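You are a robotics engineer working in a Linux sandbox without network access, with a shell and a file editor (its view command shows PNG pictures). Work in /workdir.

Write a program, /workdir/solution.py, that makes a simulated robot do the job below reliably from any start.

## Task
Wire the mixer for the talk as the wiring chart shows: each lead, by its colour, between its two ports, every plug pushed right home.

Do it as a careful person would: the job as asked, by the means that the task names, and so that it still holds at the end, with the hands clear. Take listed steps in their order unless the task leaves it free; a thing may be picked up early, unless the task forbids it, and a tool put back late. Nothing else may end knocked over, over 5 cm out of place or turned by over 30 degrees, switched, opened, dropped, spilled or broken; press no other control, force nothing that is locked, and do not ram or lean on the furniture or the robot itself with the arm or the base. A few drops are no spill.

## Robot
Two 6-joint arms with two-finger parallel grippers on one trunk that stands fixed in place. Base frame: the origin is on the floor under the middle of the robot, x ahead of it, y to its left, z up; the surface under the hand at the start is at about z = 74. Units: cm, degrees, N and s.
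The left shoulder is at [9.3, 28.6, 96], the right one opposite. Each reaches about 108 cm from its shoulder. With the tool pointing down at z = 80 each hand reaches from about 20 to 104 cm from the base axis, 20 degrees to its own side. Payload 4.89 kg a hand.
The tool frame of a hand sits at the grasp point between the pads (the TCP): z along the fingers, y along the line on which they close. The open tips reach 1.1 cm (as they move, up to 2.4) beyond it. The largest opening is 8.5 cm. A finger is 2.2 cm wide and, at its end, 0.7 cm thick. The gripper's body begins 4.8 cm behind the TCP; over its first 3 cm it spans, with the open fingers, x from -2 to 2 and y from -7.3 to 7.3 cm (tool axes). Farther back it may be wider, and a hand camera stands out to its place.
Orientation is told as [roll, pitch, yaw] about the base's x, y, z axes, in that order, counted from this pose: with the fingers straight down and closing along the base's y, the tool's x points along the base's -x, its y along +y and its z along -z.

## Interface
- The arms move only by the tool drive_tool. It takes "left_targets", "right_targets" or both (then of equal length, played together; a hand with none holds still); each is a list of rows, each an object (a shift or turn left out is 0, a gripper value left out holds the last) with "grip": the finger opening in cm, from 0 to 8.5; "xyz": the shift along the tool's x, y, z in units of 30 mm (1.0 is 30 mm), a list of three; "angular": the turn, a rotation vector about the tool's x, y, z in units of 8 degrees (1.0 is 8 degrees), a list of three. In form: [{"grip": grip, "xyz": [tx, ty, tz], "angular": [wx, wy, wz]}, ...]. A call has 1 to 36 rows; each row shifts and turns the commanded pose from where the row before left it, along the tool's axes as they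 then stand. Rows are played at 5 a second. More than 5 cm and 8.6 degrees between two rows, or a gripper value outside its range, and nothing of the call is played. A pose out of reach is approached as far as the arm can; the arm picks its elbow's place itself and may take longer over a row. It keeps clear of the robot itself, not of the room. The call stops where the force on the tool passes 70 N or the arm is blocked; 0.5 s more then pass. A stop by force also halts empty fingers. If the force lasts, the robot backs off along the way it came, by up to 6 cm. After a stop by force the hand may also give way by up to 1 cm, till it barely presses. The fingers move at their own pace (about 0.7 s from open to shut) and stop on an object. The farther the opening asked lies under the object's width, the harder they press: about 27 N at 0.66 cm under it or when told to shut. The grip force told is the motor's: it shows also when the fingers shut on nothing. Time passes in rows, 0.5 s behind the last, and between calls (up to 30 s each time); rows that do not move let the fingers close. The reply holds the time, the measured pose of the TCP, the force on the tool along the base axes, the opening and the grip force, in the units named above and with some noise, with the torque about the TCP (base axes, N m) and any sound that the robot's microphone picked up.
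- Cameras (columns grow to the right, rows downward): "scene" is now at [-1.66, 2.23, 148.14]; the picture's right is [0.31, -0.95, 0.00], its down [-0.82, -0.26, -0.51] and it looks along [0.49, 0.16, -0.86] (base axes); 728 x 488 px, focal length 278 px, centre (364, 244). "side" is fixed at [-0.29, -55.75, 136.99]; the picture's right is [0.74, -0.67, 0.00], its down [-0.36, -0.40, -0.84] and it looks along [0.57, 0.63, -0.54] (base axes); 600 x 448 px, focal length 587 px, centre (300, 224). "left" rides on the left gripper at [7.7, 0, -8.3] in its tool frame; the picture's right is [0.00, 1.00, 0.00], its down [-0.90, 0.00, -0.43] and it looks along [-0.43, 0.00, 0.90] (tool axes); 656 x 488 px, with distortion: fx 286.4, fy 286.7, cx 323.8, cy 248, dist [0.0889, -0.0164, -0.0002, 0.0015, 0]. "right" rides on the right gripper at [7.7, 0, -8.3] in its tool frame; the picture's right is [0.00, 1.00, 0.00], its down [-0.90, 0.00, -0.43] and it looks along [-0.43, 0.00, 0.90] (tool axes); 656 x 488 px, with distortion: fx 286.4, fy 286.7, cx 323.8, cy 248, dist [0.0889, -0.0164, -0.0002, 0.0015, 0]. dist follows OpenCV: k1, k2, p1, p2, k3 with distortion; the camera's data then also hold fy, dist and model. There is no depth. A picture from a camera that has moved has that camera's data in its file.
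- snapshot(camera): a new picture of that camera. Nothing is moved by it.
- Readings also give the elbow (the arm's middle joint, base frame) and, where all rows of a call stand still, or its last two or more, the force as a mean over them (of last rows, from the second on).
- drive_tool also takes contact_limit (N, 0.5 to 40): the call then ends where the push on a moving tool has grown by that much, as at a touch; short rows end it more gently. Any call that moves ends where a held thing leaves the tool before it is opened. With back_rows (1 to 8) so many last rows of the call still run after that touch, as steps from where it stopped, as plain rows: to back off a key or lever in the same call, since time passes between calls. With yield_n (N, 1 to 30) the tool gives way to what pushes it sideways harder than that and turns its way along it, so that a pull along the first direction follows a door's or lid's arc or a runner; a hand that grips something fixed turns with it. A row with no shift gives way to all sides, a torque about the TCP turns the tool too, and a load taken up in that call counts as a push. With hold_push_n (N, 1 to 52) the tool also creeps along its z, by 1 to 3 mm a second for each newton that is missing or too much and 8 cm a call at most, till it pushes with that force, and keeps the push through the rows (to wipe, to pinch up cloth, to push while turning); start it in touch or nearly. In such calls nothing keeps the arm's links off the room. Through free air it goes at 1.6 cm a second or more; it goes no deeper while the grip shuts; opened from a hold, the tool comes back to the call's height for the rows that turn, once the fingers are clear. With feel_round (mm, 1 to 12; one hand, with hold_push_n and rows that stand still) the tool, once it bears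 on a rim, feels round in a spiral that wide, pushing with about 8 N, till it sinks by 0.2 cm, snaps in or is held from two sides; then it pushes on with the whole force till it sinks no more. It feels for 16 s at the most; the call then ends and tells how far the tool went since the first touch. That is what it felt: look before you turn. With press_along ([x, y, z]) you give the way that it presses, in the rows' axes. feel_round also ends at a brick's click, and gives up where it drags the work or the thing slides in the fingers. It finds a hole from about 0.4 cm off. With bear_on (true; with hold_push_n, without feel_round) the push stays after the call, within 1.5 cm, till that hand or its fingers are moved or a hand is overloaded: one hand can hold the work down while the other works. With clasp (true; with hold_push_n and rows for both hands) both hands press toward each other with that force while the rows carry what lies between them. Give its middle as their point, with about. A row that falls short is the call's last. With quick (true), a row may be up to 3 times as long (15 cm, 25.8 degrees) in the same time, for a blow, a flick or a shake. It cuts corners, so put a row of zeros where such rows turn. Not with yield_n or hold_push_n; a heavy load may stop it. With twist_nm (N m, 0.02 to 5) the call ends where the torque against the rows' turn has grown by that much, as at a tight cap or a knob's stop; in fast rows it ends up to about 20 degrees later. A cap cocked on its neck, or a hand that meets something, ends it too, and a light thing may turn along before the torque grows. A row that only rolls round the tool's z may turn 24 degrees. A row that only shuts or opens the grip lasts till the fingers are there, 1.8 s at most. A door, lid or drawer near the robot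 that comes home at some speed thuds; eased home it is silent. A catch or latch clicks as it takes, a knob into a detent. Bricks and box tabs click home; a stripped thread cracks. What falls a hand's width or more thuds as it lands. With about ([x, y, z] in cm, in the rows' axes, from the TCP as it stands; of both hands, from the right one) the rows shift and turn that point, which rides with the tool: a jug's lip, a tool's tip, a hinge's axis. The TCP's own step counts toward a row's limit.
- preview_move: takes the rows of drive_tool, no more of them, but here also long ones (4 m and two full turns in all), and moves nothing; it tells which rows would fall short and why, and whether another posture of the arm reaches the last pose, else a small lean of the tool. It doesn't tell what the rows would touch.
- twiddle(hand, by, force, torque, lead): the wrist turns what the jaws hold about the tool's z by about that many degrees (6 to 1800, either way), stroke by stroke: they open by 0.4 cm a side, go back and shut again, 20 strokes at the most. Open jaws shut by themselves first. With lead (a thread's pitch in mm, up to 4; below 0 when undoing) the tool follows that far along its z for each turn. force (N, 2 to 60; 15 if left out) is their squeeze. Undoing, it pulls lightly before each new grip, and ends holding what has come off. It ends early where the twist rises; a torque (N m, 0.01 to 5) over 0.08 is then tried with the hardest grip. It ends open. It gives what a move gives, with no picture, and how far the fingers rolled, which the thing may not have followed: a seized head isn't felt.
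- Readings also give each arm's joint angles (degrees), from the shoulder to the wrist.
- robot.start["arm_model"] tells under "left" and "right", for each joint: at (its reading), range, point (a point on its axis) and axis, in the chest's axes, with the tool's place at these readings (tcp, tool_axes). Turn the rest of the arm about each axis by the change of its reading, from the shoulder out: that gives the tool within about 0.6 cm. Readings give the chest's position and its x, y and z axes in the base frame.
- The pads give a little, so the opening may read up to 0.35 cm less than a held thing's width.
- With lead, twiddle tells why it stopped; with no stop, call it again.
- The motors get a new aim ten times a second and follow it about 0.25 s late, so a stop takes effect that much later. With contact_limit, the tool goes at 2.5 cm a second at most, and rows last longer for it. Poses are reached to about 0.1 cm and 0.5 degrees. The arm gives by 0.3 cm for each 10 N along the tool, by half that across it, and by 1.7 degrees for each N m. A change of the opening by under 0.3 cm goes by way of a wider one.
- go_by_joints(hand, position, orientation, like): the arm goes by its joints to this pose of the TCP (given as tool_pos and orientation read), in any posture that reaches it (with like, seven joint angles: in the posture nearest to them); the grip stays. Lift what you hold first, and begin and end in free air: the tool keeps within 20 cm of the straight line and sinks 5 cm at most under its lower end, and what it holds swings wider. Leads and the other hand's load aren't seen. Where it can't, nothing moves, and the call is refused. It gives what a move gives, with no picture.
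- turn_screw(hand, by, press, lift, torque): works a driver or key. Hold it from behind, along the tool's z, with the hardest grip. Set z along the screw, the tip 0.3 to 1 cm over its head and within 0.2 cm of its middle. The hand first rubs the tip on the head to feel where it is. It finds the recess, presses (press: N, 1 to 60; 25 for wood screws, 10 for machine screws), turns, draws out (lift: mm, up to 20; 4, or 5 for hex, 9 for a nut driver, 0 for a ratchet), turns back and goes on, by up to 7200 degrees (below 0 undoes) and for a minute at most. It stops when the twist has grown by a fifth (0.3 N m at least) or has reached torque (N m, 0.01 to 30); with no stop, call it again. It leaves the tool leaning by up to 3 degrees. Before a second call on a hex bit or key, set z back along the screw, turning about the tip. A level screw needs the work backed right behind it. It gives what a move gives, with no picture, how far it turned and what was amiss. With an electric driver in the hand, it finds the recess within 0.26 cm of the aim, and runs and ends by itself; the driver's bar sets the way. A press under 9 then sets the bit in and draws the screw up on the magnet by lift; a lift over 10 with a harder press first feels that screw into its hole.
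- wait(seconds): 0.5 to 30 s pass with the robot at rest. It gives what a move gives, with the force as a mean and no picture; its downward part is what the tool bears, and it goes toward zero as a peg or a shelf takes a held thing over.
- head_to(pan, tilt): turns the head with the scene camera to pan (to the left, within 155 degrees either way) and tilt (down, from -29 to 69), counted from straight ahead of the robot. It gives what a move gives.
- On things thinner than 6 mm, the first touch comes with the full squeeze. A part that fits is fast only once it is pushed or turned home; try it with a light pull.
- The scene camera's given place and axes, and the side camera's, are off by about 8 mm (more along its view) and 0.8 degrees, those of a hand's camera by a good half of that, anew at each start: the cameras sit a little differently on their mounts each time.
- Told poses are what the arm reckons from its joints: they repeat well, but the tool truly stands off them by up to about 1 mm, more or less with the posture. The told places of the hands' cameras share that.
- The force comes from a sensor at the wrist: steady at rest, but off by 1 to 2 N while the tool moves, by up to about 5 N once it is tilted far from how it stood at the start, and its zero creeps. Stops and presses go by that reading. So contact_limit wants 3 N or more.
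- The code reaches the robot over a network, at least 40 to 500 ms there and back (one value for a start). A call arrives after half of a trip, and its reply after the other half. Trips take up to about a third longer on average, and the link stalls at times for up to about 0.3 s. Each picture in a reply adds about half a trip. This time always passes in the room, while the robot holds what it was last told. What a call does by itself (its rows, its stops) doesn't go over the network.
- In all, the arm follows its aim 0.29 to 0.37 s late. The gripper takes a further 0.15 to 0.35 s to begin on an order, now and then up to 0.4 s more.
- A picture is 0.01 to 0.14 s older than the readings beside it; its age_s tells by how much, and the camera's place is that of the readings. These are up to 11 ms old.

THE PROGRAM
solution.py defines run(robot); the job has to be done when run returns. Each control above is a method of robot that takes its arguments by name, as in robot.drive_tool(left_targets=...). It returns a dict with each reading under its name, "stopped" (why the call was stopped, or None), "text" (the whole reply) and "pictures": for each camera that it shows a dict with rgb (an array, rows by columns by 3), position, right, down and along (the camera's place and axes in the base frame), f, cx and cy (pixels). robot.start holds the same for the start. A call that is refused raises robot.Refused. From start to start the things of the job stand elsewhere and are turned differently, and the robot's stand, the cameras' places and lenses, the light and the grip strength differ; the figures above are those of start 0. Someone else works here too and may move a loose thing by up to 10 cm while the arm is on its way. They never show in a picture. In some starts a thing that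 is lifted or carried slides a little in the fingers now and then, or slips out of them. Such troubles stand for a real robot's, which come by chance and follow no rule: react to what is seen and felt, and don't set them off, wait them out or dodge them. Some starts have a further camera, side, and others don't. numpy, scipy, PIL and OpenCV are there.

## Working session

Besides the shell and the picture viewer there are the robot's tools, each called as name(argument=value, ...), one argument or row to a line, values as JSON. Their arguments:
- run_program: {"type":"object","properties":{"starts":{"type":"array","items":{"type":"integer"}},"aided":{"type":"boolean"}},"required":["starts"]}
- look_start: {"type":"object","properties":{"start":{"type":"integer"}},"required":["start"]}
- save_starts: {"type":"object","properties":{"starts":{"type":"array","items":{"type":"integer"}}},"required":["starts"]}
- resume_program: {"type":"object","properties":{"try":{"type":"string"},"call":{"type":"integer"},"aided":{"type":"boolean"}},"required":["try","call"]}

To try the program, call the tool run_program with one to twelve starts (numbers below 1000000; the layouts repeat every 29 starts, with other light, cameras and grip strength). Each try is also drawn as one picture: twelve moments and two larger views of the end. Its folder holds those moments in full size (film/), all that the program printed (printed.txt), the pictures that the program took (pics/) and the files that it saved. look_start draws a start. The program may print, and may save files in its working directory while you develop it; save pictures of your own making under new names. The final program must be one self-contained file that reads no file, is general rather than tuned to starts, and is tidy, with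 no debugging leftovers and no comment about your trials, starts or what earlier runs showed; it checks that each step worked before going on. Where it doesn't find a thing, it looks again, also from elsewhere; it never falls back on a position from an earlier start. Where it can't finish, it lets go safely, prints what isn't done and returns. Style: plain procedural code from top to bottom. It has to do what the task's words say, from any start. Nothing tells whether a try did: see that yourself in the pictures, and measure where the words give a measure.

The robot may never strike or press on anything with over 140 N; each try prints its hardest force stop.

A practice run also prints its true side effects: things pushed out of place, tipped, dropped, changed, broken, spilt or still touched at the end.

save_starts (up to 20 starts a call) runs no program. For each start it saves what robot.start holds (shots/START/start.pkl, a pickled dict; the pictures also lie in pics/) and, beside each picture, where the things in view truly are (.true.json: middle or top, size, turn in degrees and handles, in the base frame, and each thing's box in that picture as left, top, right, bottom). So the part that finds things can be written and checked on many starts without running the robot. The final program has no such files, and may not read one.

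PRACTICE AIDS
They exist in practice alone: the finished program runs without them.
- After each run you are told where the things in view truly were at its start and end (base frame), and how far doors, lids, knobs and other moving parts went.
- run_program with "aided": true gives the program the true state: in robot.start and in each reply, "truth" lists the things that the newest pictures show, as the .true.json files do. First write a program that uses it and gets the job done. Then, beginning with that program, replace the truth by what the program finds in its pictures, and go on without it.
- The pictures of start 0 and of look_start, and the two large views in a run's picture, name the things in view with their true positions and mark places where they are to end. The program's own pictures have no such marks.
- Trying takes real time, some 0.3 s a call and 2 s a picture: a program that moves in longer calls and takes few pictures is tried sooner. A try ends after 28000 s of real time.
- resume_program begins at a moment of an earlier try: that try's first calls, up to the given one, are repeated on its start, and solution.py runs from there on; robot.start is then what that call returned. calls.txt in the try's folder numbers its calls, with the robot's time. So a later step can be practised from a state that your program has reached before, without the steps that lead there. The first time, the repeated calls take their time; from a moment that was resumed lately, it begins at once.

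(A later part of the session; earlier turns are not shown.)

```bash
cd /workdir; cat src/20_ports.py src/30_plugs.py
```

```text
# ---------------------------------------------------------------- finding ports

def tint(rgb, colour):
    """How strongly picture values show the colour of a ring; the mixer's grey rings count as white."""
    r, g, b = rgb[..., 0], rgb[..., 1], rgb[..., 2]
    if colour == 'yellow':
        return np.minimum(r, g) - b
    if colour == 'red':
        return r - 1.5 * g
    if colour == 'green':
        return g - np.maximum(r, b)
    if colour == 'blue':
        return b - np.maximum(r, g)
    return (r + g + 2 * b) / 4


def ring_scores(view, centres, yaw, colour):
    """For each centre, how clearly an upright ring of that colour with a dark hole stands there."""
    shade = tint(view['image'], colour)
    light = tint(view['image'], 'white')
    middle = project(view, centres)
    sideways = project(view, centres + beside(yaw)) - middle
    upward = project(view, centres + UP) - middle
    inner, outer, bright = [], [], []
    for angle in np.arange(12) * np.pi / 6:
        spoke = np.cos(angle) * sideways + np.sin(angle) * upward
        inner.append(lookup(shade, middle + 0.74 * spoke))
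        outer.append(lookup(shade, middle + 1.38 * spoke))
        bright.append(lookup(light, middle + 1.38 * spoke))
    inner, outer, face = np.array(inner), np.array(outer), np.median(bright, 0)
    contrast = np.sort(inner - outer, 0)[1:5].mean(0)
    hole = np.median(inner, 0) - lookup(shade, middle)
    spread = np.subtract(*np.sort(inner, 0)[[-2, 1]])
    return np.clip(np.minimum(contrast, 2 * hole) / (0.5 * spread + 0.1 * face + 3), 0, None)


def trace_ring(view, centre, yaw, colour):
    """Trace the rim of a ring that stands near centre: the pixel of its middle, or None."""
    angles = np.arange(60) * np.pi / 30
    radii = np.arange(0.6, 1.56, 0.02)
    spokes = np.outer(np.cos(angles), beside(yaw)) + np.outer(np.sin(angles), UP)
    terms = np.column_stack([np.ones(60)] + [wave(k * angles) for k in (1, 2) for wave in (np.cos, np.sin)])
    shade = tint(view['image'], colour)
    for _ in range(3):
        polar = sample(view, centre + spokes[:, None] * radii[:, None], shade)
        drop = -np.gradient(ndimage.gaussian_filter(polar, (0.5, 3.0), mode=('wrap', 'nearest')), axis=1)
        drop[:, :8] = drop[:, -3:] = 0
        near = abs(np.arange(len(radii)) - drop.argmax(1)[:, None]) < 10
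        edge = np.clip(drop - 0.5 * drop.max(1, keepdims=True), 0, None) * near + 1e-9
        rim = edge @ radii / edge.sum(1)
        weight = np.ones(60)
        for scale in (0.2, 0.1, 0.05, 0.04, 0.04, 0.04):
            shape = np.linalg.lstsq(terms * weight[:, None], rim * weight, rcond=None)[0]
            miss = rim - terms @ shape
            weight = 1 / (1 + (miss / scale) ** 2)
        centre = centre + shape[1] * beside(yaw) + shape[2] * UP
    if np.mean(abs(miss) < 0.07) < 0.75 or abs(shape[0] - RING) > 0.17 or np.hypot(*shape[3:]) > 0.3:
        return None
    return SimpleNamespace(view=view, middle=project(view, centre))


def sight_ring(view, guess, yaw, colour, reach):
    """Look for a ring within reach of where it is thought to be, and trace it."""
    offsets = np.arange(-reach, reach + 0.01, 0.1)
    grid = guess + offsets[:, None, None] * UP + offsets[None, :, None] * beside(yaw)
    scores = ring_scores(view, grid, yaw, colour)
    if scores.max() < 0.8:
        return None
    return trace_ring(view, grid[np.unravel_index(scores.argmax(), scores.shape)], yaw, colour)


def face_heading(views, centre, device, likely=0.0, spread=50.0):
    """The heading of a device's face, from the edge where it meets the lighter table."""
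    yaws, scores = np.arange(likely - spread, likely + spread, 0.5), 0.0
    across, depth = np.meshgrid(np.linspace(-1, 1, 31) * (CASES[device][0][3] - 0.8), np.arange(-0.9, 0.9, 0.04))
    points = np.array([centre - PORT_HEIGHT * UP + across[..., None] * beside(yaw) + depth[..., None] * ahead(yaw)
                       for yaw in yaws])
    for view in views:
        light = np.log(sample(view, points, view['image'][..., 0]) + 10)
        drop = np.clip(light[:, :-4] - light[:, 4:], 0, 0.4)
        scores = scores + (drop.mean(-1) ** 2).max(-1)
    return yaws[ndimage.gaussian_filter1d(scores, 2).argmax()]


def facing(views, port):
    """The pictures that show the foot of a device's face best."""
    foot = port.centre - PORT_HEIGHT * UP

    def merit(view):
        line, (u, v) = foot - view['eye'], project(view, foot)
        inside = abs(u - view['cx']) < 0.9 * view['f'] and 20 < v < view['cy'] + 0.16 * view['fy']
        return inside * (line[0] - 0.5 * abs(line[1])) / (line @ line)

    return sorted(views, key=merit)[-4:]


def slot(colour):
    """How far to the left of the mixer's middle a lead's port lies."""
    return (2 - COLOURS.index(colour)) * PORT_PITCH


def socket(desk, colour, device):
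    """The centre and heading of the port of a lead on its own device or on the mixer."""
    port = desk.ports[device]
    return port.centre + (slot(colour) if device == 'mixer' else 0.0) * beside(port.yaw), port.yaw


def best_ring(views, grid, colour, allowed=True):
    """The clearest ring of a colour on a level grid of centres, with its rough heading, or None."""
    yaws = (-20.0, 0.0, 20.0)
    scores = np.array([[ring_scores(view, grid, yaw, colour) for view in views] for yaw in yaws]) * allowed
    for _ in range(4):
        turn, index, row, column = np.unravel_index(scores.argmax(), scores.shape)
        centre = grid[row, column]
        seen = scores.max() > 0.8 and trace_ring(views[index], centre, yaws[turn], colour)
        if seen:
            return SimpleNamespace(centre=on_level(seen.view, seen.middle, centre[2]), yaw=yaws[turn])
        scores[:, index, np.linalg.norm(grid - centre, axis=-1) < 1.0] = 0
    return None


def best_mixer(desk, views, grid, likely_yaw=0.0):
    """The best place on a level grid for the mixer, going by the ports in its row that are still free, or None."""
    step = grid[1, 0, 0] - grid[0, 0, 0]
    rings = np.minimum(np.max([ring_scores(view, grid, likely_yaw, 'white') for view in views], 0), 2.0)
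    rings = ndimage.maximum_filter(rings, 3).astype(np.float32)
    sides = [slot(colour) for colour in COLOURS if (colour, 'mixer') not in desk.seated]
    best = (1.2, None, 0.0)
    for turn in np.arange(-30, 30.1, 1.0):
        shifts = [side * beside(likely_yaw + turn) / step for side in sides]
        total = np.mean([cv2.warpAffine(rings, np.float32([[1, 0, -shift[1]], [0, 1, -shift[0]]]), rings.shape[::-1])
                         for shift in shifts], 0)
        total = cv2.blur(total, (3, 3)) - 0.002 * abs(turn)
        if total.max() > best[0]:
            best = (total.max(), grid[np.unravel_index(total.argmax(), total.shape)], likely_yaw + turn)
    return None if best[1] is None else SimpleNamespace(centre=best[1], yaw=best[2])


def find_devices(desk):
    """Look along the desk with both hands until the mixer and every ringed port is found."""
    grid = level_grid((30, 78), (-70, 70), desk.table + PORT_HEIGHT, 0.2)
    views = {hand: [] for hand in HANDS}
    for x, ys, yaw in ((36, (2, 34), 0), (30, (18, 52), 0), (38, (10, 45), -20), (38, (-10, 25), 20)):
        for hand, side in HANDS.items():
            for y in ys:
                travel(desk, hand, at(hand, [x, side * y, desk.table + 25], side * yaw, 30.0), WIDE)
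                views[hand].append(look(desk, hand))
        every = views['left'] + views['right']
        desk.ports = {'mixer': best_mixer(desk, every, grid)}
        if desk.ports['mixer']:
            allowed = room_around(desk, grid) > 1.5
            desk.ports.update({colour: best_ring(every, grid, colour, allowed) for colour in COLOURS})
        if all(desk.ports.values()):
            return views
        missing = [name for name, port in desk.ports.items() if not port]
        desk.ports = {name: port for name, port in desk.ports.items() if port}
    raise Trouble('found no port for: ' + ', '.join(missing))


def tour_ports(desk, hand):
    """Pictures of the ports from many sides."""
    side, mixer, views = HANDS[hand], desk.ports['mixer'], []
    for back, across, height, yaw, tilt, roll in ((9, 3, 9, 0, 15, 0), (10, -14, 12, 40, 15, 0), (10, 14, 12, -40, 15, 0),
                                                  (9, -8, 7, 0, 40, 0), (10, 30, 12, 10, 15, 0), (5, 22, 26, 0, 0, 0),
                                                  (12, 5, 14, 0, 25, -25), (12, 0, 14, 0, 25, 25)):
        place = mixer.centre - back * ahead(mixer.yaw) + side * across * beside(mixer.yaw) + height * UP
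        goal = free_stance(desk, hand, at(hand, place, mixer.yaw + side * yaw, tilt, side * roll), WIDE)
        if goal is not None:
            travel(desk, hand, goal, WIDE)
            views.append(look(desk, hand))
    return views


def fit_camera(desk, hand, views):
    """Fit the mount of a hand's camera, and the ports, to the rings in its pictures; gives how many pixels most miss by."""
    mixer = desk.ports['mixer']
    sightings = {name: [] for name in desk.ports}
    for view in views:
        for colour in COLOURS:
            for device in (colour, 'mixer'):
                centre, yaw = socket(desk, colour, device)
                line = (centre - view['eye']) / np.linalg.norm(centre - view['eye'])
                if line @ ahead(yaw) > 0.35 and line @ view['axes'][2] > 0.6:
                    seen = sight_ring(view, centre, yaw, 'white' if device == 'mixer' else colour, 1.4)
                    if seen:
                        seen.side = slot(colour) if device == 'mixer' else 0.0
                        sightings[device].append(seen)
    if len({id(seen.view) for seen in sightings['mixer']}) < 4:
        return np.inf
    names = [name for name in sightings if len(sightings[name]) > 1]

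    def misses(fit):
        mount, height, yaw, places = fit[:6], fit[6], fit[7], fit[8:].reshape(-1, 2)
        errors = [mount * [0.6, 0.6, 0.6, 30, 30, 30], [0.6 * (height - desk.table - PORT_HEIGHT)]]
        for name, place in zip(names, places):
            for seen in sightings[name]:
                errors.append(project(mounted(seen.view, mount), np.r_[place, height] + seen.side * beside(yaw)) - seen.middle)
        return np.concatenate(errors)

    fit = np.r_[np.zeros(6), mixer.centre[2], mixer.yaw, np.ravel([desk.ports[name].centre[:2] for name in names])]
    for loss, scale in (('soft_l1', 5.0), ('soft_l1', 0.5), ('cauchy', 0.5)):
        fit = least_squares(misses, fit, loss=loss, f_scale=scale, x_scale='jac').x
    desk.mounts[hand], desk.port_levels[hand], desk.table = fit[:6], fit[6], fit[6] - PORT_HEIGHT
    for name, place in zip(names, fit[8:].reshape(-1, 2)):
        desk.ports[name].centre = np.r_[place, fit[6]]
    mixer.yaw = fit[7]
    note('calibrate', hand, fit[:3], np.degrees(fit[3:6]), 'z', fit[6], 'n', {k: len(v) for k, v in sightings.items()}, 'res', np.median(abs(misses(fit))), np.percentile(abs(misses(fit)), 95))
    return np.percentile(abs(misses(fit)), 85)


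def calibrate(desk, hand, views):
    """Take pictures of the ports and fit a hand's camera to them until it fits well; gives the corrected pictures."""
    for _ in range(3):
        views = views + tour_ports(desk, hand)
        for _ in range(3):
            miss = fit_camera(desk, hand, views)
            views = [mounted(view, desk.mounts[hand]) for view in views]
        if miss < 1.0:
            return views
    raise Trouble(f'the {hand} camera does not show the ports well enough')


def update_port(desk, hand, view, colour, device):
    """Measure a free port anew in a picture; tells how far it is from where it was, or None if it isn't seen."""
    (x, y, _), before = desk.ports[device].centre, socket(desk, colour, device)[0]
    grid = level_grid((x - 12, x + 12), (y - 22, y + 22), desk.port_levels[hand], 0.15)
    if device == 'mixer':
        port = best_mixer(desk, [view], grid, desk.ports[device].yaw)
    else:
        port = best_ring([view], grid, colour, np.hypot(grid[..., 0] - x, grid[..., 1] - y) < 12)
    side = slot(colour) if device == 'mixer' else 0.0
    ring = 'white' if device == 'mixer' else colour
    seen = port and sight_ring(view, port.centre + side * beside(port.yaw), port.yaw, ring, 0.6)
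    if not seen:
        return None
    centre = on_level(view, seen.middle, desk.port_levels[hand])
    moved = np.linalg.norm(centre - before)
    port.yaw = face_heading([view], centre - side * beside(port.yaw), device, desk.ports[device].yaw, min(7 + 8 * moved, 40))
    port.centre = centre - side * beside(port.yaw)
    desk.ports[device] = port
    note('port', colour, device, centre, port.yaw, 'moved', centre - before)
    return moved


# ---------------------------------------------------------------- finding plugs

def ramp(value, low, high):
    return np.clip((value - low) / (high - low), 0, 1)


def open_sight(view, boxes):
    """The part of a picture that is neither behind the fingers nor behind one of these boxes."""
    free = np.ones(view['image'].shape[:2], np.float32)
    free[int(view['cy'] + 0.16 * view['fy']):] = 0
    for port, box in boxes:
        corners = np.array([(a, b, c) for a in box[::3] for b in box[1::3] for c in box[2::3]])
        corners = port.centre - PORT_HEIGHT * UP + corners @ [ahead(port.yaw), beside(port.yaw), UP]
        points = np.linspace(corners[:, None], corners[None, :], 12).reshape(-1, 3)
        local = (points - view['eye']) @ view['axes'].T
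        points = points[local[:, 2] > 0.5 * np.linalg.norm(local, axis=1)]
        if len(points) > 2:
            cv2.fillConvexPoly(free, cv2.convexHull(project(view, points).astype(np.int32)), 0)
    return free


def front_edge(desk, grid, ground, step):
    """The row of a map at which the table top begins, going by a long, sharp rise in brightness."""
    width = round(0.7 / step)
    length = step * np.sum(ground[width:] - ground[:-width] > 0.45, axis=1)
    rows = np.flatnonzero((length > 7.0) & (grid[width:, 0, 0] < desk.ports['mixer'].centre[0] - 25.0))
    return rows.max() if len(rows) else 0


def table_map(desk, view, step, height=0.6):
    """What a picture shows on a level grid over the table: the share of each colour, and of black."""
    x, y, _ = on_level(view, np.array([view['cx'], 0.6 * view['cy']]), desk.table)
    span = max(0.9 * (view['eye'][2] - desk.table), 16.0)
    grid = level_grid((x - span, x + span), (y - span, y + span), desk.table + height, step)
    rgb = sample(view, grid)
    seen = sample(view, grid, open_sight(view, solids(desk) if height < PORT_HEIGHT else [])) > 0.99
    log = np.log(rgb + 4)
    warm, sunny = log[..., 0] - log[..., 1], log[..., 1] - log[..., 2]
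    wood = seen & (rgb[..., 0] >= np.median(rgb[seen, 0])) if seen.any() else ~seen
    warm, sunny = warm - np.median(warm[wood]), sunny - np.median(sunny[wood])
    filled = np.where(seen[..., None], rgb, np.median(rgb[wood], 0)).astype(np.uint8)
    ground = np.log(cv2.medianBlur(filled, 2 * int(2.0 / step) + 1) + 4.0)
    light = log - ground
    seen[:front_edge(desk, grid, ground[..., 0], step)] = False
    # A cable is so thin that it blurs into the table: on a map of cables, fainter blue and green count.
    gain = 2.0 if height == CABLE_RADIUS else 1.0
    shares = {'yellow': ramp(sunny, 0.25, 0.6) * ramp(abs(warm), 0.4, 0.25),
              'red': ramp(warm, 0.3, 0.7),
              'blue': ramp(gain * sunny, -0.25, -0.5) * ramp(gain * warm, -0.15, -0.35),
              'green': ramp(gain * warm, -0.22, -0.5) * ramp(sunny, -0.15, 0.05),
              'white': ramp(light[..., 2], 0.15, 0.4) * ramp(warm, -0.4, -0.25) * ramp(warm + sunny, -0.04, -0.16),
              'black': ramp(light.max(-1), -0.35, -0.8)}
    return SimpleNamespace(grid=grid, step=step, seen=seen,
                           shares={name: (share * seen).astype(np.float32) for name, share in shares.items()})


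def plug_scores(table, colour, yaw):
    """For each point of a map, how well a plug fits whose barrel lies there, pointing along yaw."""
    reach = np.arange(-int(3.8 / table.step), int(3.8 / table.step) + 1) * table.step
    offsets = np.stack(np.meshgrid(reach, reach, indexing='ij'), -1)
    along, across = offsets @ ahead(yaw)[:2], abs(offsets @ beside(yaw)[:2])
    radius, end = RADIUS[colour], BARREL / 2

    def patch(back, front, width):
        inside = np.minimum(np.minimum(along - back, front - along), width - across)
        return ramp(inside, -table.step / 2, table.step / 2)

    barrel, cable, boot = patch(-end, end, radius), patch(-3.6, -2.8, 0.3), patch(-end - 0.75, -end - 0.15, 0.25)
    around = patch(-end - 0.7, end + 0.7, radius + 0.35) - barrel
    pattern = barrel / barrel.sum() - 0.8 * around / around.sum() + 0.2 * cable / cable.sum()
    flanks = patch(-end, end, radius + 1.2) - patch(-end, end, radius + 0.5)
    dark = 0.2 * boot / boot.sum() - 0.4 * flanks / flanks.sum()
    return sum(cv2.filter2D(share, -1, kernel, borderType=cv2.BORDER_CONSTANT)
               for share, kernel in ((table.own, pattern), (table.black, dark), (table.others, 0.45 * barrel / barrel.sum())))


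def lying(colour, centre, yaw, radius=None, score=0.0):
    """The barrel of a plug that lies on the table or, with its radius, a piece of cable."""
    return SimpleNamespace(colour=colour, centre=centre, yaw=wrap(yaw), radius=radius or RADIUS[colour], score=score)


def find_plugs(table, colour):
    """The plugs of a colour that lie on a map, the clearest first."""
    own = table.shares[colour]
    others = (1 - own) * np.max([table.shares[lead] for lead in COLOURS if lead != colour], 0)
    blobs = cv2.blur(own, (int(1.0 / table.step),) * 2)
    plugs, margin = [], int(7.0 / table.step)
    while blobs.max() > 0.58 and len(plugs) < 10:
        row, column = np.unravel_index(blobs.argmax(), blobs.shape)
        part = np.s_[max(row - margin, 0):row + margin, max(column - margin, 0):column + margin]
        crop = SimpleNamespace(step=table.step, own=own[part], others=others[part], black=table.shares['black'][part])
        near = np.linalg.norm(table.grid[part] - table.grid[row, column], axis=-1) < 1.8
        yaw = 0.0
        for turns in (np.arange(-180, 180, 12.0), np.arange(-9, 10, 1.5)):
            scores = np.array([plug_scores(crop, colour, yaw + turn) * near for turn in turns])
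            best = np.unravel_index(scores.argmax(), scores.shape)
            yaw += turns[best[0]]
        centre = table.grid[part][best[1:]]
        along, across = np.moveaxis((table.grid[part] - centre) @ np.transpose([ahead(yaw), beside(yaw)]), -1, 0)
        front, back = (crop.own[(way * along > 2.4) & (abs(across) < 0.3 * abs(along))].sum() * table.step ** 2
                       for way in (1, -1))
        yaw += 180 * (front > 2.5 * back + 0.3)
        plugs.append(lying(colour, centre - 0.12 * ahead(yaw), yaw, score=scores.max()))
        for spot in (centre, table.grid[row, column]):
            blobs[np.linalg.norm(table.grid - spot, axis=-1) < 1.9] = 0
    return distinct([plug for plug in plugs if plug.score > 0.7])


def distinct(plugs):
    """The plugs by falling score, without those that lie on a better one or on the start of its cable."""
    kept = []
    for plug in sorted(plugs, key=lambda plug: -plug.score):
        if all(np.linalg.norm(plug.centre - better.centre + back * ahead(better.yaw)) > 1.2
               for better in kept for back in range(-1, 6)):
            kept.append(plug)
    return kept


def look_down(desk, hand, goal, step, height=0.6):
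    """A map of the table from a stance, or from the nearest free one; the other hand goes if this one can't."""
    for hand in (hand, other(hand)):
        place = free_stance(desk, hand, at(hand, goal[:3], *goal[3:]), WIDE)
        if place is not None and np.linalg.norm(place[:2] - goal[:2]) < 7.0:
            try:
                travel(desk, hand, place, WIDE)
            except Barred:
                continue
            return table_map(desk, look(desk, hand), step, height)
    return None


def search_plugs(desk, colour):
    """Look over the table, from more and more places, until the loose plugs of a lead are found."""
    wanted = 2 - sum((colour, device) in desk.seated for device in (colour, 'mixer'))
    mixer, plugs = desk.ports['mixer'].centre, []
    first = HANDS[desk.hand or 'right']
    places = ((14, 22 * first, 0), (14, -22 * first, 0), (14, 0, 0), (14, -48, 0), (14, 45, 0), (8, 30, 90), (8, -30, -90),
              (8, 0, 90), (-8, 35, 0), (-8, -35, 0), (26, 15, 0), (26, -15, 0))
    for count, place in enumerate(places):
        if place not in desk.maps:
            goal = np.r_[mixer[0] - place[0], mixer[1] + place[1], desk.table + 28, place[2], 0.0, 0.0]
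            desk.maps[place] = look_down(desk, desk.hand or 'right', goal, 0.12)
        plugs = distinct(plugs + (find_plugs(desk.maps[place], colour) if desk.maps[place] else []))
        if len(plugs) >= wanted and plugs[wanted - 1].score > 1.0 - 0.04 * count:
            break
    note('search', colour, [(p.centre[:2].round(1).tolist(), round(float(p.yaw)), round(float(p.score), 2)) for p in plugs])
    if not plugs:
        raise Trouble(f'found no loose {colour} plug')
    return plugs[:wanted]


def inspect_plug(desk, hand, plug):
    """A plug as seen from close above, with a map of what lies around it."""
    found = []
    for height, turn, forward in ((14, 0, -1), (18, 90, 2), (18, -90, 2)):
        goal = np.r_[plug.centre + height * UP + forward * ahead(plug.yaw + turn), plug.yaw + turn, 0.0, 0.0]
        table = look_down(desk, hand, goal, 0.08)
        found += [(seen, table) for seen in (find_plugs(table, plug.colour) if table else [])
                  if np.linalg.norm(seen.centre - plug.centre) < 3.0]
        if any(seen.score > 0.88 for seen, _ in found):
            break
    if not found:
        raise Barred(f'the {plug.colour} plug is not to be seen from close by')
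    return max(found, key=lambda pair: pair[0].score)


def on_map(table, layer, points):
    return lookup(layer.astype(np.float32), (points - table.grid[0, 0])[..., 1::-1] / table.step)


def on_table(table, place):
    """Whether a map shows the table top all round a place."""
    return on_map(table, table.seen, place + 2.0 * np.array([ahead(yaw) for yaw in range(0, 360, 90)])).min() > 0.5


def clutter(table, plug, back, front, inner, outer):
    """The area of leads on a map in the two strips beside a plug's axis; what isn't seen counts a little."""
    along, across = np.meshgrid(np.arange(back, front, 0.1), np.arange(-outer, outer + 0.01, 0.1))
    points = plug.centre + along[..., None] * ahead(plug.yaw) + across[..., None] * beside(plug.yaw)
    leads = np.max([on_map(table, table.shares[colour], points) for colour in COLOURS], 0) > 0.5
    inner = np.where(abs(along) < BARREL / 2 + 0.3, inner, min(inner, 0.55))
    return 0.01 * np.sum((leads + 0.1 * (1 - on_map(table, table.seen, points))) * (abs(across) >= inner))


def cable_pieces(table, second, plug):
    """Pieces of a plug's cable that two maps show lying on the table, those near the plug and clear of other leads first."""
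    share = cv2.GaussianBlur(table.shares[plug.colour], (0, 0), 0.15 / table.step)
    slope_x, slope_y = np.gradient(share)
    xx, xy, yy = (cv2.GaussianBlur(term, (0, 0), 0.6 / table.step) for term in (slope_x ** 2, slope_x * slope_y, slope_y ** 2))
    distance = np.linalg.norm(table.grid - plug.centre, axis=-1)
    ridge = share * (np.hypot(xx - yy, 2 * xy) > 0.7 * (xx + yy)) * (distance > BARREL / 2 + BOOT + PAD)
    ridge *= on_map(second, second.shares[plug.colour], table.grid) > 0.4
    pieces = []
    while ridge.max() > 0.55:
        best = np.unravel_index(ridge.argmax(), ridge.shape)
        yaw = np.degrees(np.arctan2(2 * xy[best], xx[best] - yy[best])) / 2 + 90
        piece = lying(plug.colour, table.grid[best], yaw, CABLE_RADIUS)
        piece.score = -distance[best] - 25 * clutter(table, piece, -PAD - 0.3, PAD + 0.3, CABLE_RADIUS + 0.25, 1.5)
        pieces.append(piece)
        reach = int(1.2 / table.step)
        ridge[max(best[0] - reach, 0):best[0] + reach, max(best[1] - reach, 0):best[1] + reach] = 0
    return sorted(pieces, key=lambda piece: -piece.score)
```

```bash
cd /workdir; cat src/40_grasp.py
```

```text
# ---------------------------------------------------------------- picking up and laying down

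def grip_opening(plug):
    return 2 * plug.radius + 0.7


def grasp_stance(desk, hand, plug, flip=0.0, tilt=TILT, roll=0.0, along=GRASP_AT):
    """The stance with the fingertips on the table and the pads on either side of a lying plug."""
    axes = tool_axes(plug.yaw + flip, tilt, roll)
    tips = [(x, y * (grip_opening(plug) / 2 + 0.7), FINGERTIP) for x in (-PAD, PAD) for y in (-1, 1)]
    drop = -min(tips @ axes[2]) - plug.radius
    axis_point = np.r_[plug.centre[:2], desk.table + plug.radius] + along * ahead(plug.yaw)
    return at(hand, axis_point + axes[:, 2] * drop / axes[2, 2], plug.yaw + flip, tilt, roll)


def holding(desk, hand, plug, grasp):
    """How a lying plug sits in a hand at that stance: the middle of its barrel and its axis, in the tool's axes."""
    axes = tool_axes(*grasp[3:])
    centre = np.r_[plug.centre[:2], desk.table + plug.radius]
    return SimpleNamespace(hand=hand, plug=plug, colour=plug.colour, centre=(centre - grasp[:3]) @ axes * [1, 0, 1],
                           axis=ahead(plug.yaw) @ axes, turn=wrap(grasp[3] - plug.yaw), lean=grasp[4:])


def stance_for(hold, centre, yaw):
    """The stance that puts the barrel of a held plug at centre, pointing along yaw."""
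    axes = tool_axes(yaw + hold.turn, *hold.lean)
    return at(hold.hand, centre - axes @ hold.centre, yaw + hold.turn, *hold.lean)


def plug_outline(hold):
    return [hold.centre + np.outer(np.linspace(-BARREL / 2, BARREL / 2 + PIN[hold.colour], 6), hold.axis)]


def can_take(desk, hand, grasp, plug, room=0.25):
    """Whether a hand can come straight down to a grasp, and leave it."""
    route = [shifted(grasp, 9 * UP), grasp]
    return within_reach(hand, route) and clearance(desk, route, grip_opening(plug) + 0.3) > room


def can_get_to(desk, hand, grasp):
    return any(routes(desk, hand, shifted(grasp, 9 * UP), WIDE))


def can_plug(desk, hand, colour, device):
    centre, yaw = socket(desk, colour, device)
    return all(within_reach(hand, [at(hand, centre - back * ahead(yaw) + height * UP, yaw)])
               for back, height in ((1, 2), (PIN[colour] + 3.5, 2), (7, 13)))


def pad_clutter(table, plug, along):
    """How much of other leads lies where the fingers would come down."""
    return clutter(table, plug, along - PAD - 0.3, along + PAD + 0.1, plug.radius + 0.25, grip_opening(plug) / 2 + 0.8)


def lies_clean(table, plug):
    """Whether a plug lies flat and has room for the fingers: no other lead is under, over or next to it."""
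    crossing = clutter(table, plug, -BARREL / 2 - BOOT, BARREL / 2, plug.radius + 0.25, plug.radius + 0.6)
    return crossing < CLEAN and pad_clutter(table, plug, GRASP_AT) < CLEAN


def mishaps_near(desk, place, reach):
    """How often a grasp has failed near a place."""
    return sum(np.linalg.norm(place[:2] - spot[:2]) < reach for spot in desk.mishaps)


def any_grasps(desk, table, plug):
    """The grasps that will do for shifting a plug, the best first."""
    ways = []
    for along in (GRASP_AT, 0.6, -1.0, 1.3, -1.5):
        mess = pad_clutter(table, plug, along)
        failed = mishaps_near(desk, plug.centre + along * ahead(plug.yaw), 0.6)
        for hand, flip, roll in product(HANDS, (0, 180), (0, 5, -5, 10, -10, 15, -15, 19, -19)):
            rise = (SKIM if mess > CLEAN else 0.0) + (grip_opening(plug) / 2 + 0.7) * abs(np.sin(np.radians(roll)))
            cost = 4 * min(mess, 0.5) + 2 * mess + 2 * abs(along - GRASP_AT) + (roll / 9) ** 2 + flip / 180 + (hand != desk.hand)
            if rise < plug.radius - 0.1:
                ways.append((cost + 8 * failed, hand, flip, roll, along, mess))
    for cost, hand, flip, roll, along, mess in sorted(ways):
        grasp = grasp_stance(desk, hand, plug, flip, 0.0, roll, along)
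        if can_take(desk, hand, grasp, plug) and can_get_to(desk, hand, grasp):
            yield hand, grasp, mess > CLEAN


def touch_down(desk, hand, goal):
    """Lower a hand onto the table at goal, or onto whatever lies there; tells how far above goal that is."""
    near = shifted(goal, 1.6 * UP)
    if stance(desk, hand)[2] < near[2] or not move(desk, hand, near, step=0.5, contact_limit=5.0):
        move(desk, hand, shifted(goal, 1.3 * UP), shifted(goal, -0.4 * UP), step=0.13, contact_limit=3.0)
    return stance(desk, hand)[2] - goal[2]


def held(desk, hold):
    return abs(desk.reading[hold.hand + '_gripper_width'] - 2 * hold.plug.radius) < 0.22


def pick_up(desk, hand, plug, grasp, crowded=False):
    """Shut the fingers lightly on a lying plug and lift it a little; gives how it is held."""
    travel(desk, hand, shifted(grasp, 9 * UP), grip_opening(plug))
    move(desk, hand, shifted(grasp, 4.5 * UP))
    desk.maps = {}
    above = touch_down(desk, hand, grasp) - desk.touch[hand]
    if abs(above) < 0.15 and abs(grasp[5]) < 1.0:
        desk.touch[hand] += above / 2
    # Among other leads the fingertips pass just over their cables, which would wedge under them.
    gap = max(above + 0.06, SKIM if crowded or above > 0.15 else -1.0)
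    desk.mishaps.append(grasp)
    if gap > plug.radius + (0.25 if crowded else -0.04):
        note('above', above)
        raise Barred(f'the fingers came down on something at the {plug.colour} plug')
    move(desk, hand, shifted(stance(desk, hand), (gap - above) * UP))
    for opening in (2 * plug.radius + 0.25, 2 * plug.radius - 0.3):
        set_grip(desk, hand, opening)
    desk.hold = hold = holding(desk, hand, plug, stance(desk, hand))
    note('pick', plug.colour, hand, grasp, 'above', above, 'gap', gap, 'F', force(desk, hand), desk.reading[hand + '_grasp_force'], 'hold', hold.centre)
    if held(desk, hold):
        move(desk, hand, shifted(stance(desk, hand), 0.45 * UP), step=0.25, contact_limit=5.0)
    if not held(desk, hold):
        raise Barred(f'the fingers did not shut on the {plug.colour} lead alone')
    desk.mishaps.pop()
    return hold


def carry(desk, hold, goal, height=8.0):
    """Take a held plug to a stance without straining its lead."""
    hand = hold.hand
    route = find_route(desk, hand, goal, 2 * hold.plug.radius, height, plug_outline(hold))
    if route is None:
        raise Trouble(f'found no way for the {hold.colour} plug')
    guide(desk, hold, *route[1:])


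def guide(desk, hold, *route, step=2.0):
    """Move a held plug along a route, stopping where it pulls or touches."""
    stopped = move(desk, hold.hand, *route, step=step, contact_limit=5.0)
    if stopped:
        note('stopped', stopped, stance(desk, hold.hand), force(desk, hold.hand))
    if not held(desk, hold):
        raise Trouble(f'the {hold.colour} plug slipped out of the fingers')
    if stopped or np.linalg.norm(stance(desk, hold.hand)[:3] - route[-1][:3]) > 1.5:
        raise Caught(f'the {hold.colour} lead is caught')


def lay_down(desk, hold, spot):
    """Put a held plug on the table and let go of it."""
    goal = stance_for(hold, np.r_[spot.centre[:2], desk.table + hold.plug.radius], spot.yaw)
    carry(desk, hold, shifted(goal, 3 * UP), 6.0)
    touch_down(desk, hold.hand, goal)
    let_go(desk)


def let_go(desk):
    """Open the working hand and lift it clear."""
    hand = desk.hand
    move(desk, hand, shifted(stance(desk, hand), 0.1 * UP))
    set_grip(desk, hand, min(max(desk.reading[hand + '_gripper_width'] + 1.0, 2.2), WIDE))
    desk.hold = None
    lift_clear(desk)


def free_spot(desk, table, plug, hold, device, far=0.0):
    """A place and heading about that far from a plug where it would lie clean, and from where a hand could plug it in."""
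    spots = [(abs(np.hypot(x, y) - far) + abs(turn) / 12 + 0.5 * max(-x, 0), x, y, turn)
             for x, y, turn in product(np.arange(-12, 12.1, 1.5), np.arange(-15, 15.1, 1.5), (0, 25, -25, 60, -60, 100, -100))]
    anchors = [socket(desk, *end)[0] - 6 * ahead(0) for end in desk.seated if end[0] == plug.colour]
    best = (np.inf, None)
    for cost, x, y, turn in sorted(spots):
        if cost > best[0]:
            break
        spot = lying(plug.colour, plug.centre + x * ahead(plug.yaw) + y * beside(plug.yaw), plug.yaw + turn)
        taut = any(np.linalg.norm(spot.centre - 3 * ahead(spot.yaw) - anchor) > CABLE - 4 for anchor in anchors)
        if taut or not on_table(table, spot.centre):
            continue
        cost += 6 * clutter(table, spot, -3.5, 2.5, 0.0, 2.4) + 2 * clutter(table, spot, 2.5, 5.0, 0.0, 1.0)
        if cost < best[0] and can_take(desk, hold.hand, stance_for(hold, spot.centre, spot.yaw), plug, 1.0) and any(
                can_plug(desk, hand, plug.colour, device) and
                can_take(desk, hand, grasp_stance(desk, hand, spot), plug, 1.5) for hand in HANDS):
            best = (cost, spot)
    return best[1]


def shift_plug(desk, table, plug, device, far):
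    """Move a plug that lies badly to where it can be taken properly; gives that spot, or None."""
    for hand, grasp, crowded in islice(any_grasps(desk, table, plug), 8):
        spot = free_spot(desk, table, plug, holding(desk, hand, plug, grasp), device, far)
        if spot:
            note('shift', plug.colour, plug.centre, plug.yaw, 'to', spot.centre, spot.yaw)
            hold = pick_up(desk, hand, plug, grasp, crowded)
            back_out(desk, table, plug, hold)
            lay_down(desk, hold, spot)
            return spot
    return None


def rake_cable(desk, plug, pieces):
    """Draw a cable that lies too near the devices to be gripped away from them, with the fingertips set down behind it."""
    for gap, piece, hand in product((0.65, 0.35), pieces, (desk.hand, other(desk.hand))):
        yaw = piece.yaw % 180 - 90
        behind = lying(plug.colour, piece.centre + (PAD + gap) * ahead(yaw), yaw, CABLE_RADIUS)
        start, stroke = grasp_stance(desk, hand, behind, along=0.0), -7.0 * ahead(yaw)
        if (abs(yaw) < 45 and can_take(desk, hand, start, behind) and can_take(desk, hand, shifted(start, stroke), behind)
                and can_get_to(desk, hand, start)):
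            travel(desk, hand, shifted(start, 9 * UP), grip_opening(behind))
            move(desk, hand, shifted(start, 4.5 * UP))
            desk.maps = {}
            desk.mishaps.append(piece.centre)
            above = touch_down(desk, hand, start) - desk.touch[hand]
            note('rake', plug.colour, piece.centre, yaw, gap, 'above', above)
            if above > SKIM:
                raise Barred(f'the fingers came down on something at the {plug.colour} cable')
            start = shifted(stance(desk, hand), 0.1 * UP)
            move(desk, hand, start, shifted(start, stroke), step=0.5, contact_limit=5.0)
            note('raked', (stance(desk, hand) - start)[:3], force(desk, hand))
            return lift_clear(desk)
    raise Trouble(f'the {plug.colour} plug and its cable lie out of reach of the fingers')


def drag_plug(desk, plug):
    """Draw a plug that the fingers can't get at into the open by its cable, the further the nearer it lies to the robot."""
    outward = max(40.0 - plug.centre[0], 0.0)
    places = plug.centre + [[outward - 9.0, 5.0, 23.0], [outward + 1.0, -2.0, 23.0]]
    second, table = (look_down(desk, desk.hand, np.r_[place, 0.0, 0.0, 0.0], 0.1, CABLE_RADIUS) for place in places)
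    pieces = cable_pieces(table, second, plug) if table and second else []
    inward = np.clip((desk.ports['mixer'].centre[0] - 17.0 - plug.centre[0]) / 8, -0.8, 0.8) * ahead(0)
    pieces.sort(key=lambda piece: mishaps_near(desk, piece.centre, 3.0))
    for piece, hand, flip in product(pieces, (desk.hand, other(desk.hand)), (0, 180)):
        grasp = grasp_stance(desk, hand, piece, flip, 0.0, 0.0, 0.0)
        if not can_take(desk, hand, grasp, piece) or not can_get_to(desk, hand, grasp):
            continue
        x, y, _ = (piece.centre - plug.centre) / np.linalg.norm(piece.centre - plug.centre) + inward
        for length, turn in product((10.0 + 0.4 * outward, 8.0), (0, 20, -20, 40, -40, 60, -60)):
            way = length * ahead(np.degrees(np.arctan2(y, x)) + turn)
            route = [shifted(grasp, 1.5 * UP), shifted(grasp, 1.5 * UP + way)]
            end = piece.centre + way
            if (way @ (piece.centre - plug.centre) > 0 and (on_table(table, end) or on_table(second, end))
                    and within_reach(hand, route) and clearance(desk, route, 1.5) > 0.2):
                note('drag', plug.colour, piece.centre, piece.yaw, piece.score, way)
                pick_up(desk, hand, piece, grasp)
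                move(desk, hand, *route, step=1.0, contact_limit=5.0)
                return let_go(desk)
    rake_cable(desk, plug, pieces)


def back_out(desk, table, plug, hold):
    """Draw a plug that was just taken out from under any lead that crosses its pin."""
    tip = BARREL / 2 + PIN[plug.colour]
    if clutter(table, plug, BARREL / 2 + 0.3, tip + 0.2, 0.45, 0.9) > CLEAN:
        start = stance(desk, hold.hand)
        goal = shifted(start, -(PIN[plug.colour] + 0.8) * ahead(plug.yaw))
        if clearance(desk, [start, goal], 2 * plug.radius) > 0.2:
            move(desk, hold.hand, goal, step=0.5, contact_limit=5.0)


def take_plug(desk, plug, device):
    """Get a plug into the hand that will plug it in, level and pointing the way the hand does."""
    colour = plug.colour
    for attempt in range(4):
        middle = (plug.centre[1] + socket(desk, colour, device)[0][1]) / 2
        hands = [hand for hand in sorted(HANDS, key=lambda hand: -HANDS[hand] * middle) if can_plug(desk, hand, colour, device)]
        if not hands:
            raise Trouble(f'no hand reaches the port of the {colour} plug')
        plug, table = inspect_plug(desk, hands[0], plug)
        note('inspect', colour, plug.centre, plug.yaw, plug.score, 'clean', lies_clean(table, plug), pad_clutter(table, plug, GRASP_AT))
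        for hand in hands:
            grasp = grasp_stance(desk, hand, plug)
            clean = lies_clean(table, plug) or attempt > 1 and pad_clutter(table, plug, GRASP_AT) < CLEAN
            if clean and can_take(desk, hand, grasp, plug) and can_get_to(desk, hand, grasp):
                hold = pick_up(desk, hand, plug, grasp)
                set_grip(desk, hand, 0.0)
                back_out(desk, table, plug, hold)
                return hold
        plug = attempt < 3 and shift_plug(desk, table, plug, device, 2.0 + 4.0 * attempt)
        if not plug:
            break
    raise Barred(f'the {colour} plug does not lie where it can be taken')


def empty_hand(desk, device, caught):
    """After a step that failed: lay down what the working hand holds, where it lay before if it is caught, and lift the hand."""
    hold, desk.maps = desk.hold, {}
    if hold and held(desk, hold):
        here = stance(desk, hold.hand)
        below = lying(hold.colour, np.r_[here[0] - 4, here[1], desk.table], here[3] - hold.turn)
        spot = None if caught else free_spot(desk, table_map(desk, look(desk, hold.hand), 0.12), below, hold, device)
        try:
            return lay_down(desk, hold, spot or hold.plug)
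        except Trouble:
            here = stance(desk, hold.hand)
            touch_down(desk, hold.hand, shifted(here, (desk.table + FINGERTIP - here[2]) * UP))
    if desk.hand and stance(desk, desk.hand)[2] < desk.table + 18:
        let_go(desk)
    desk.hold = None
```

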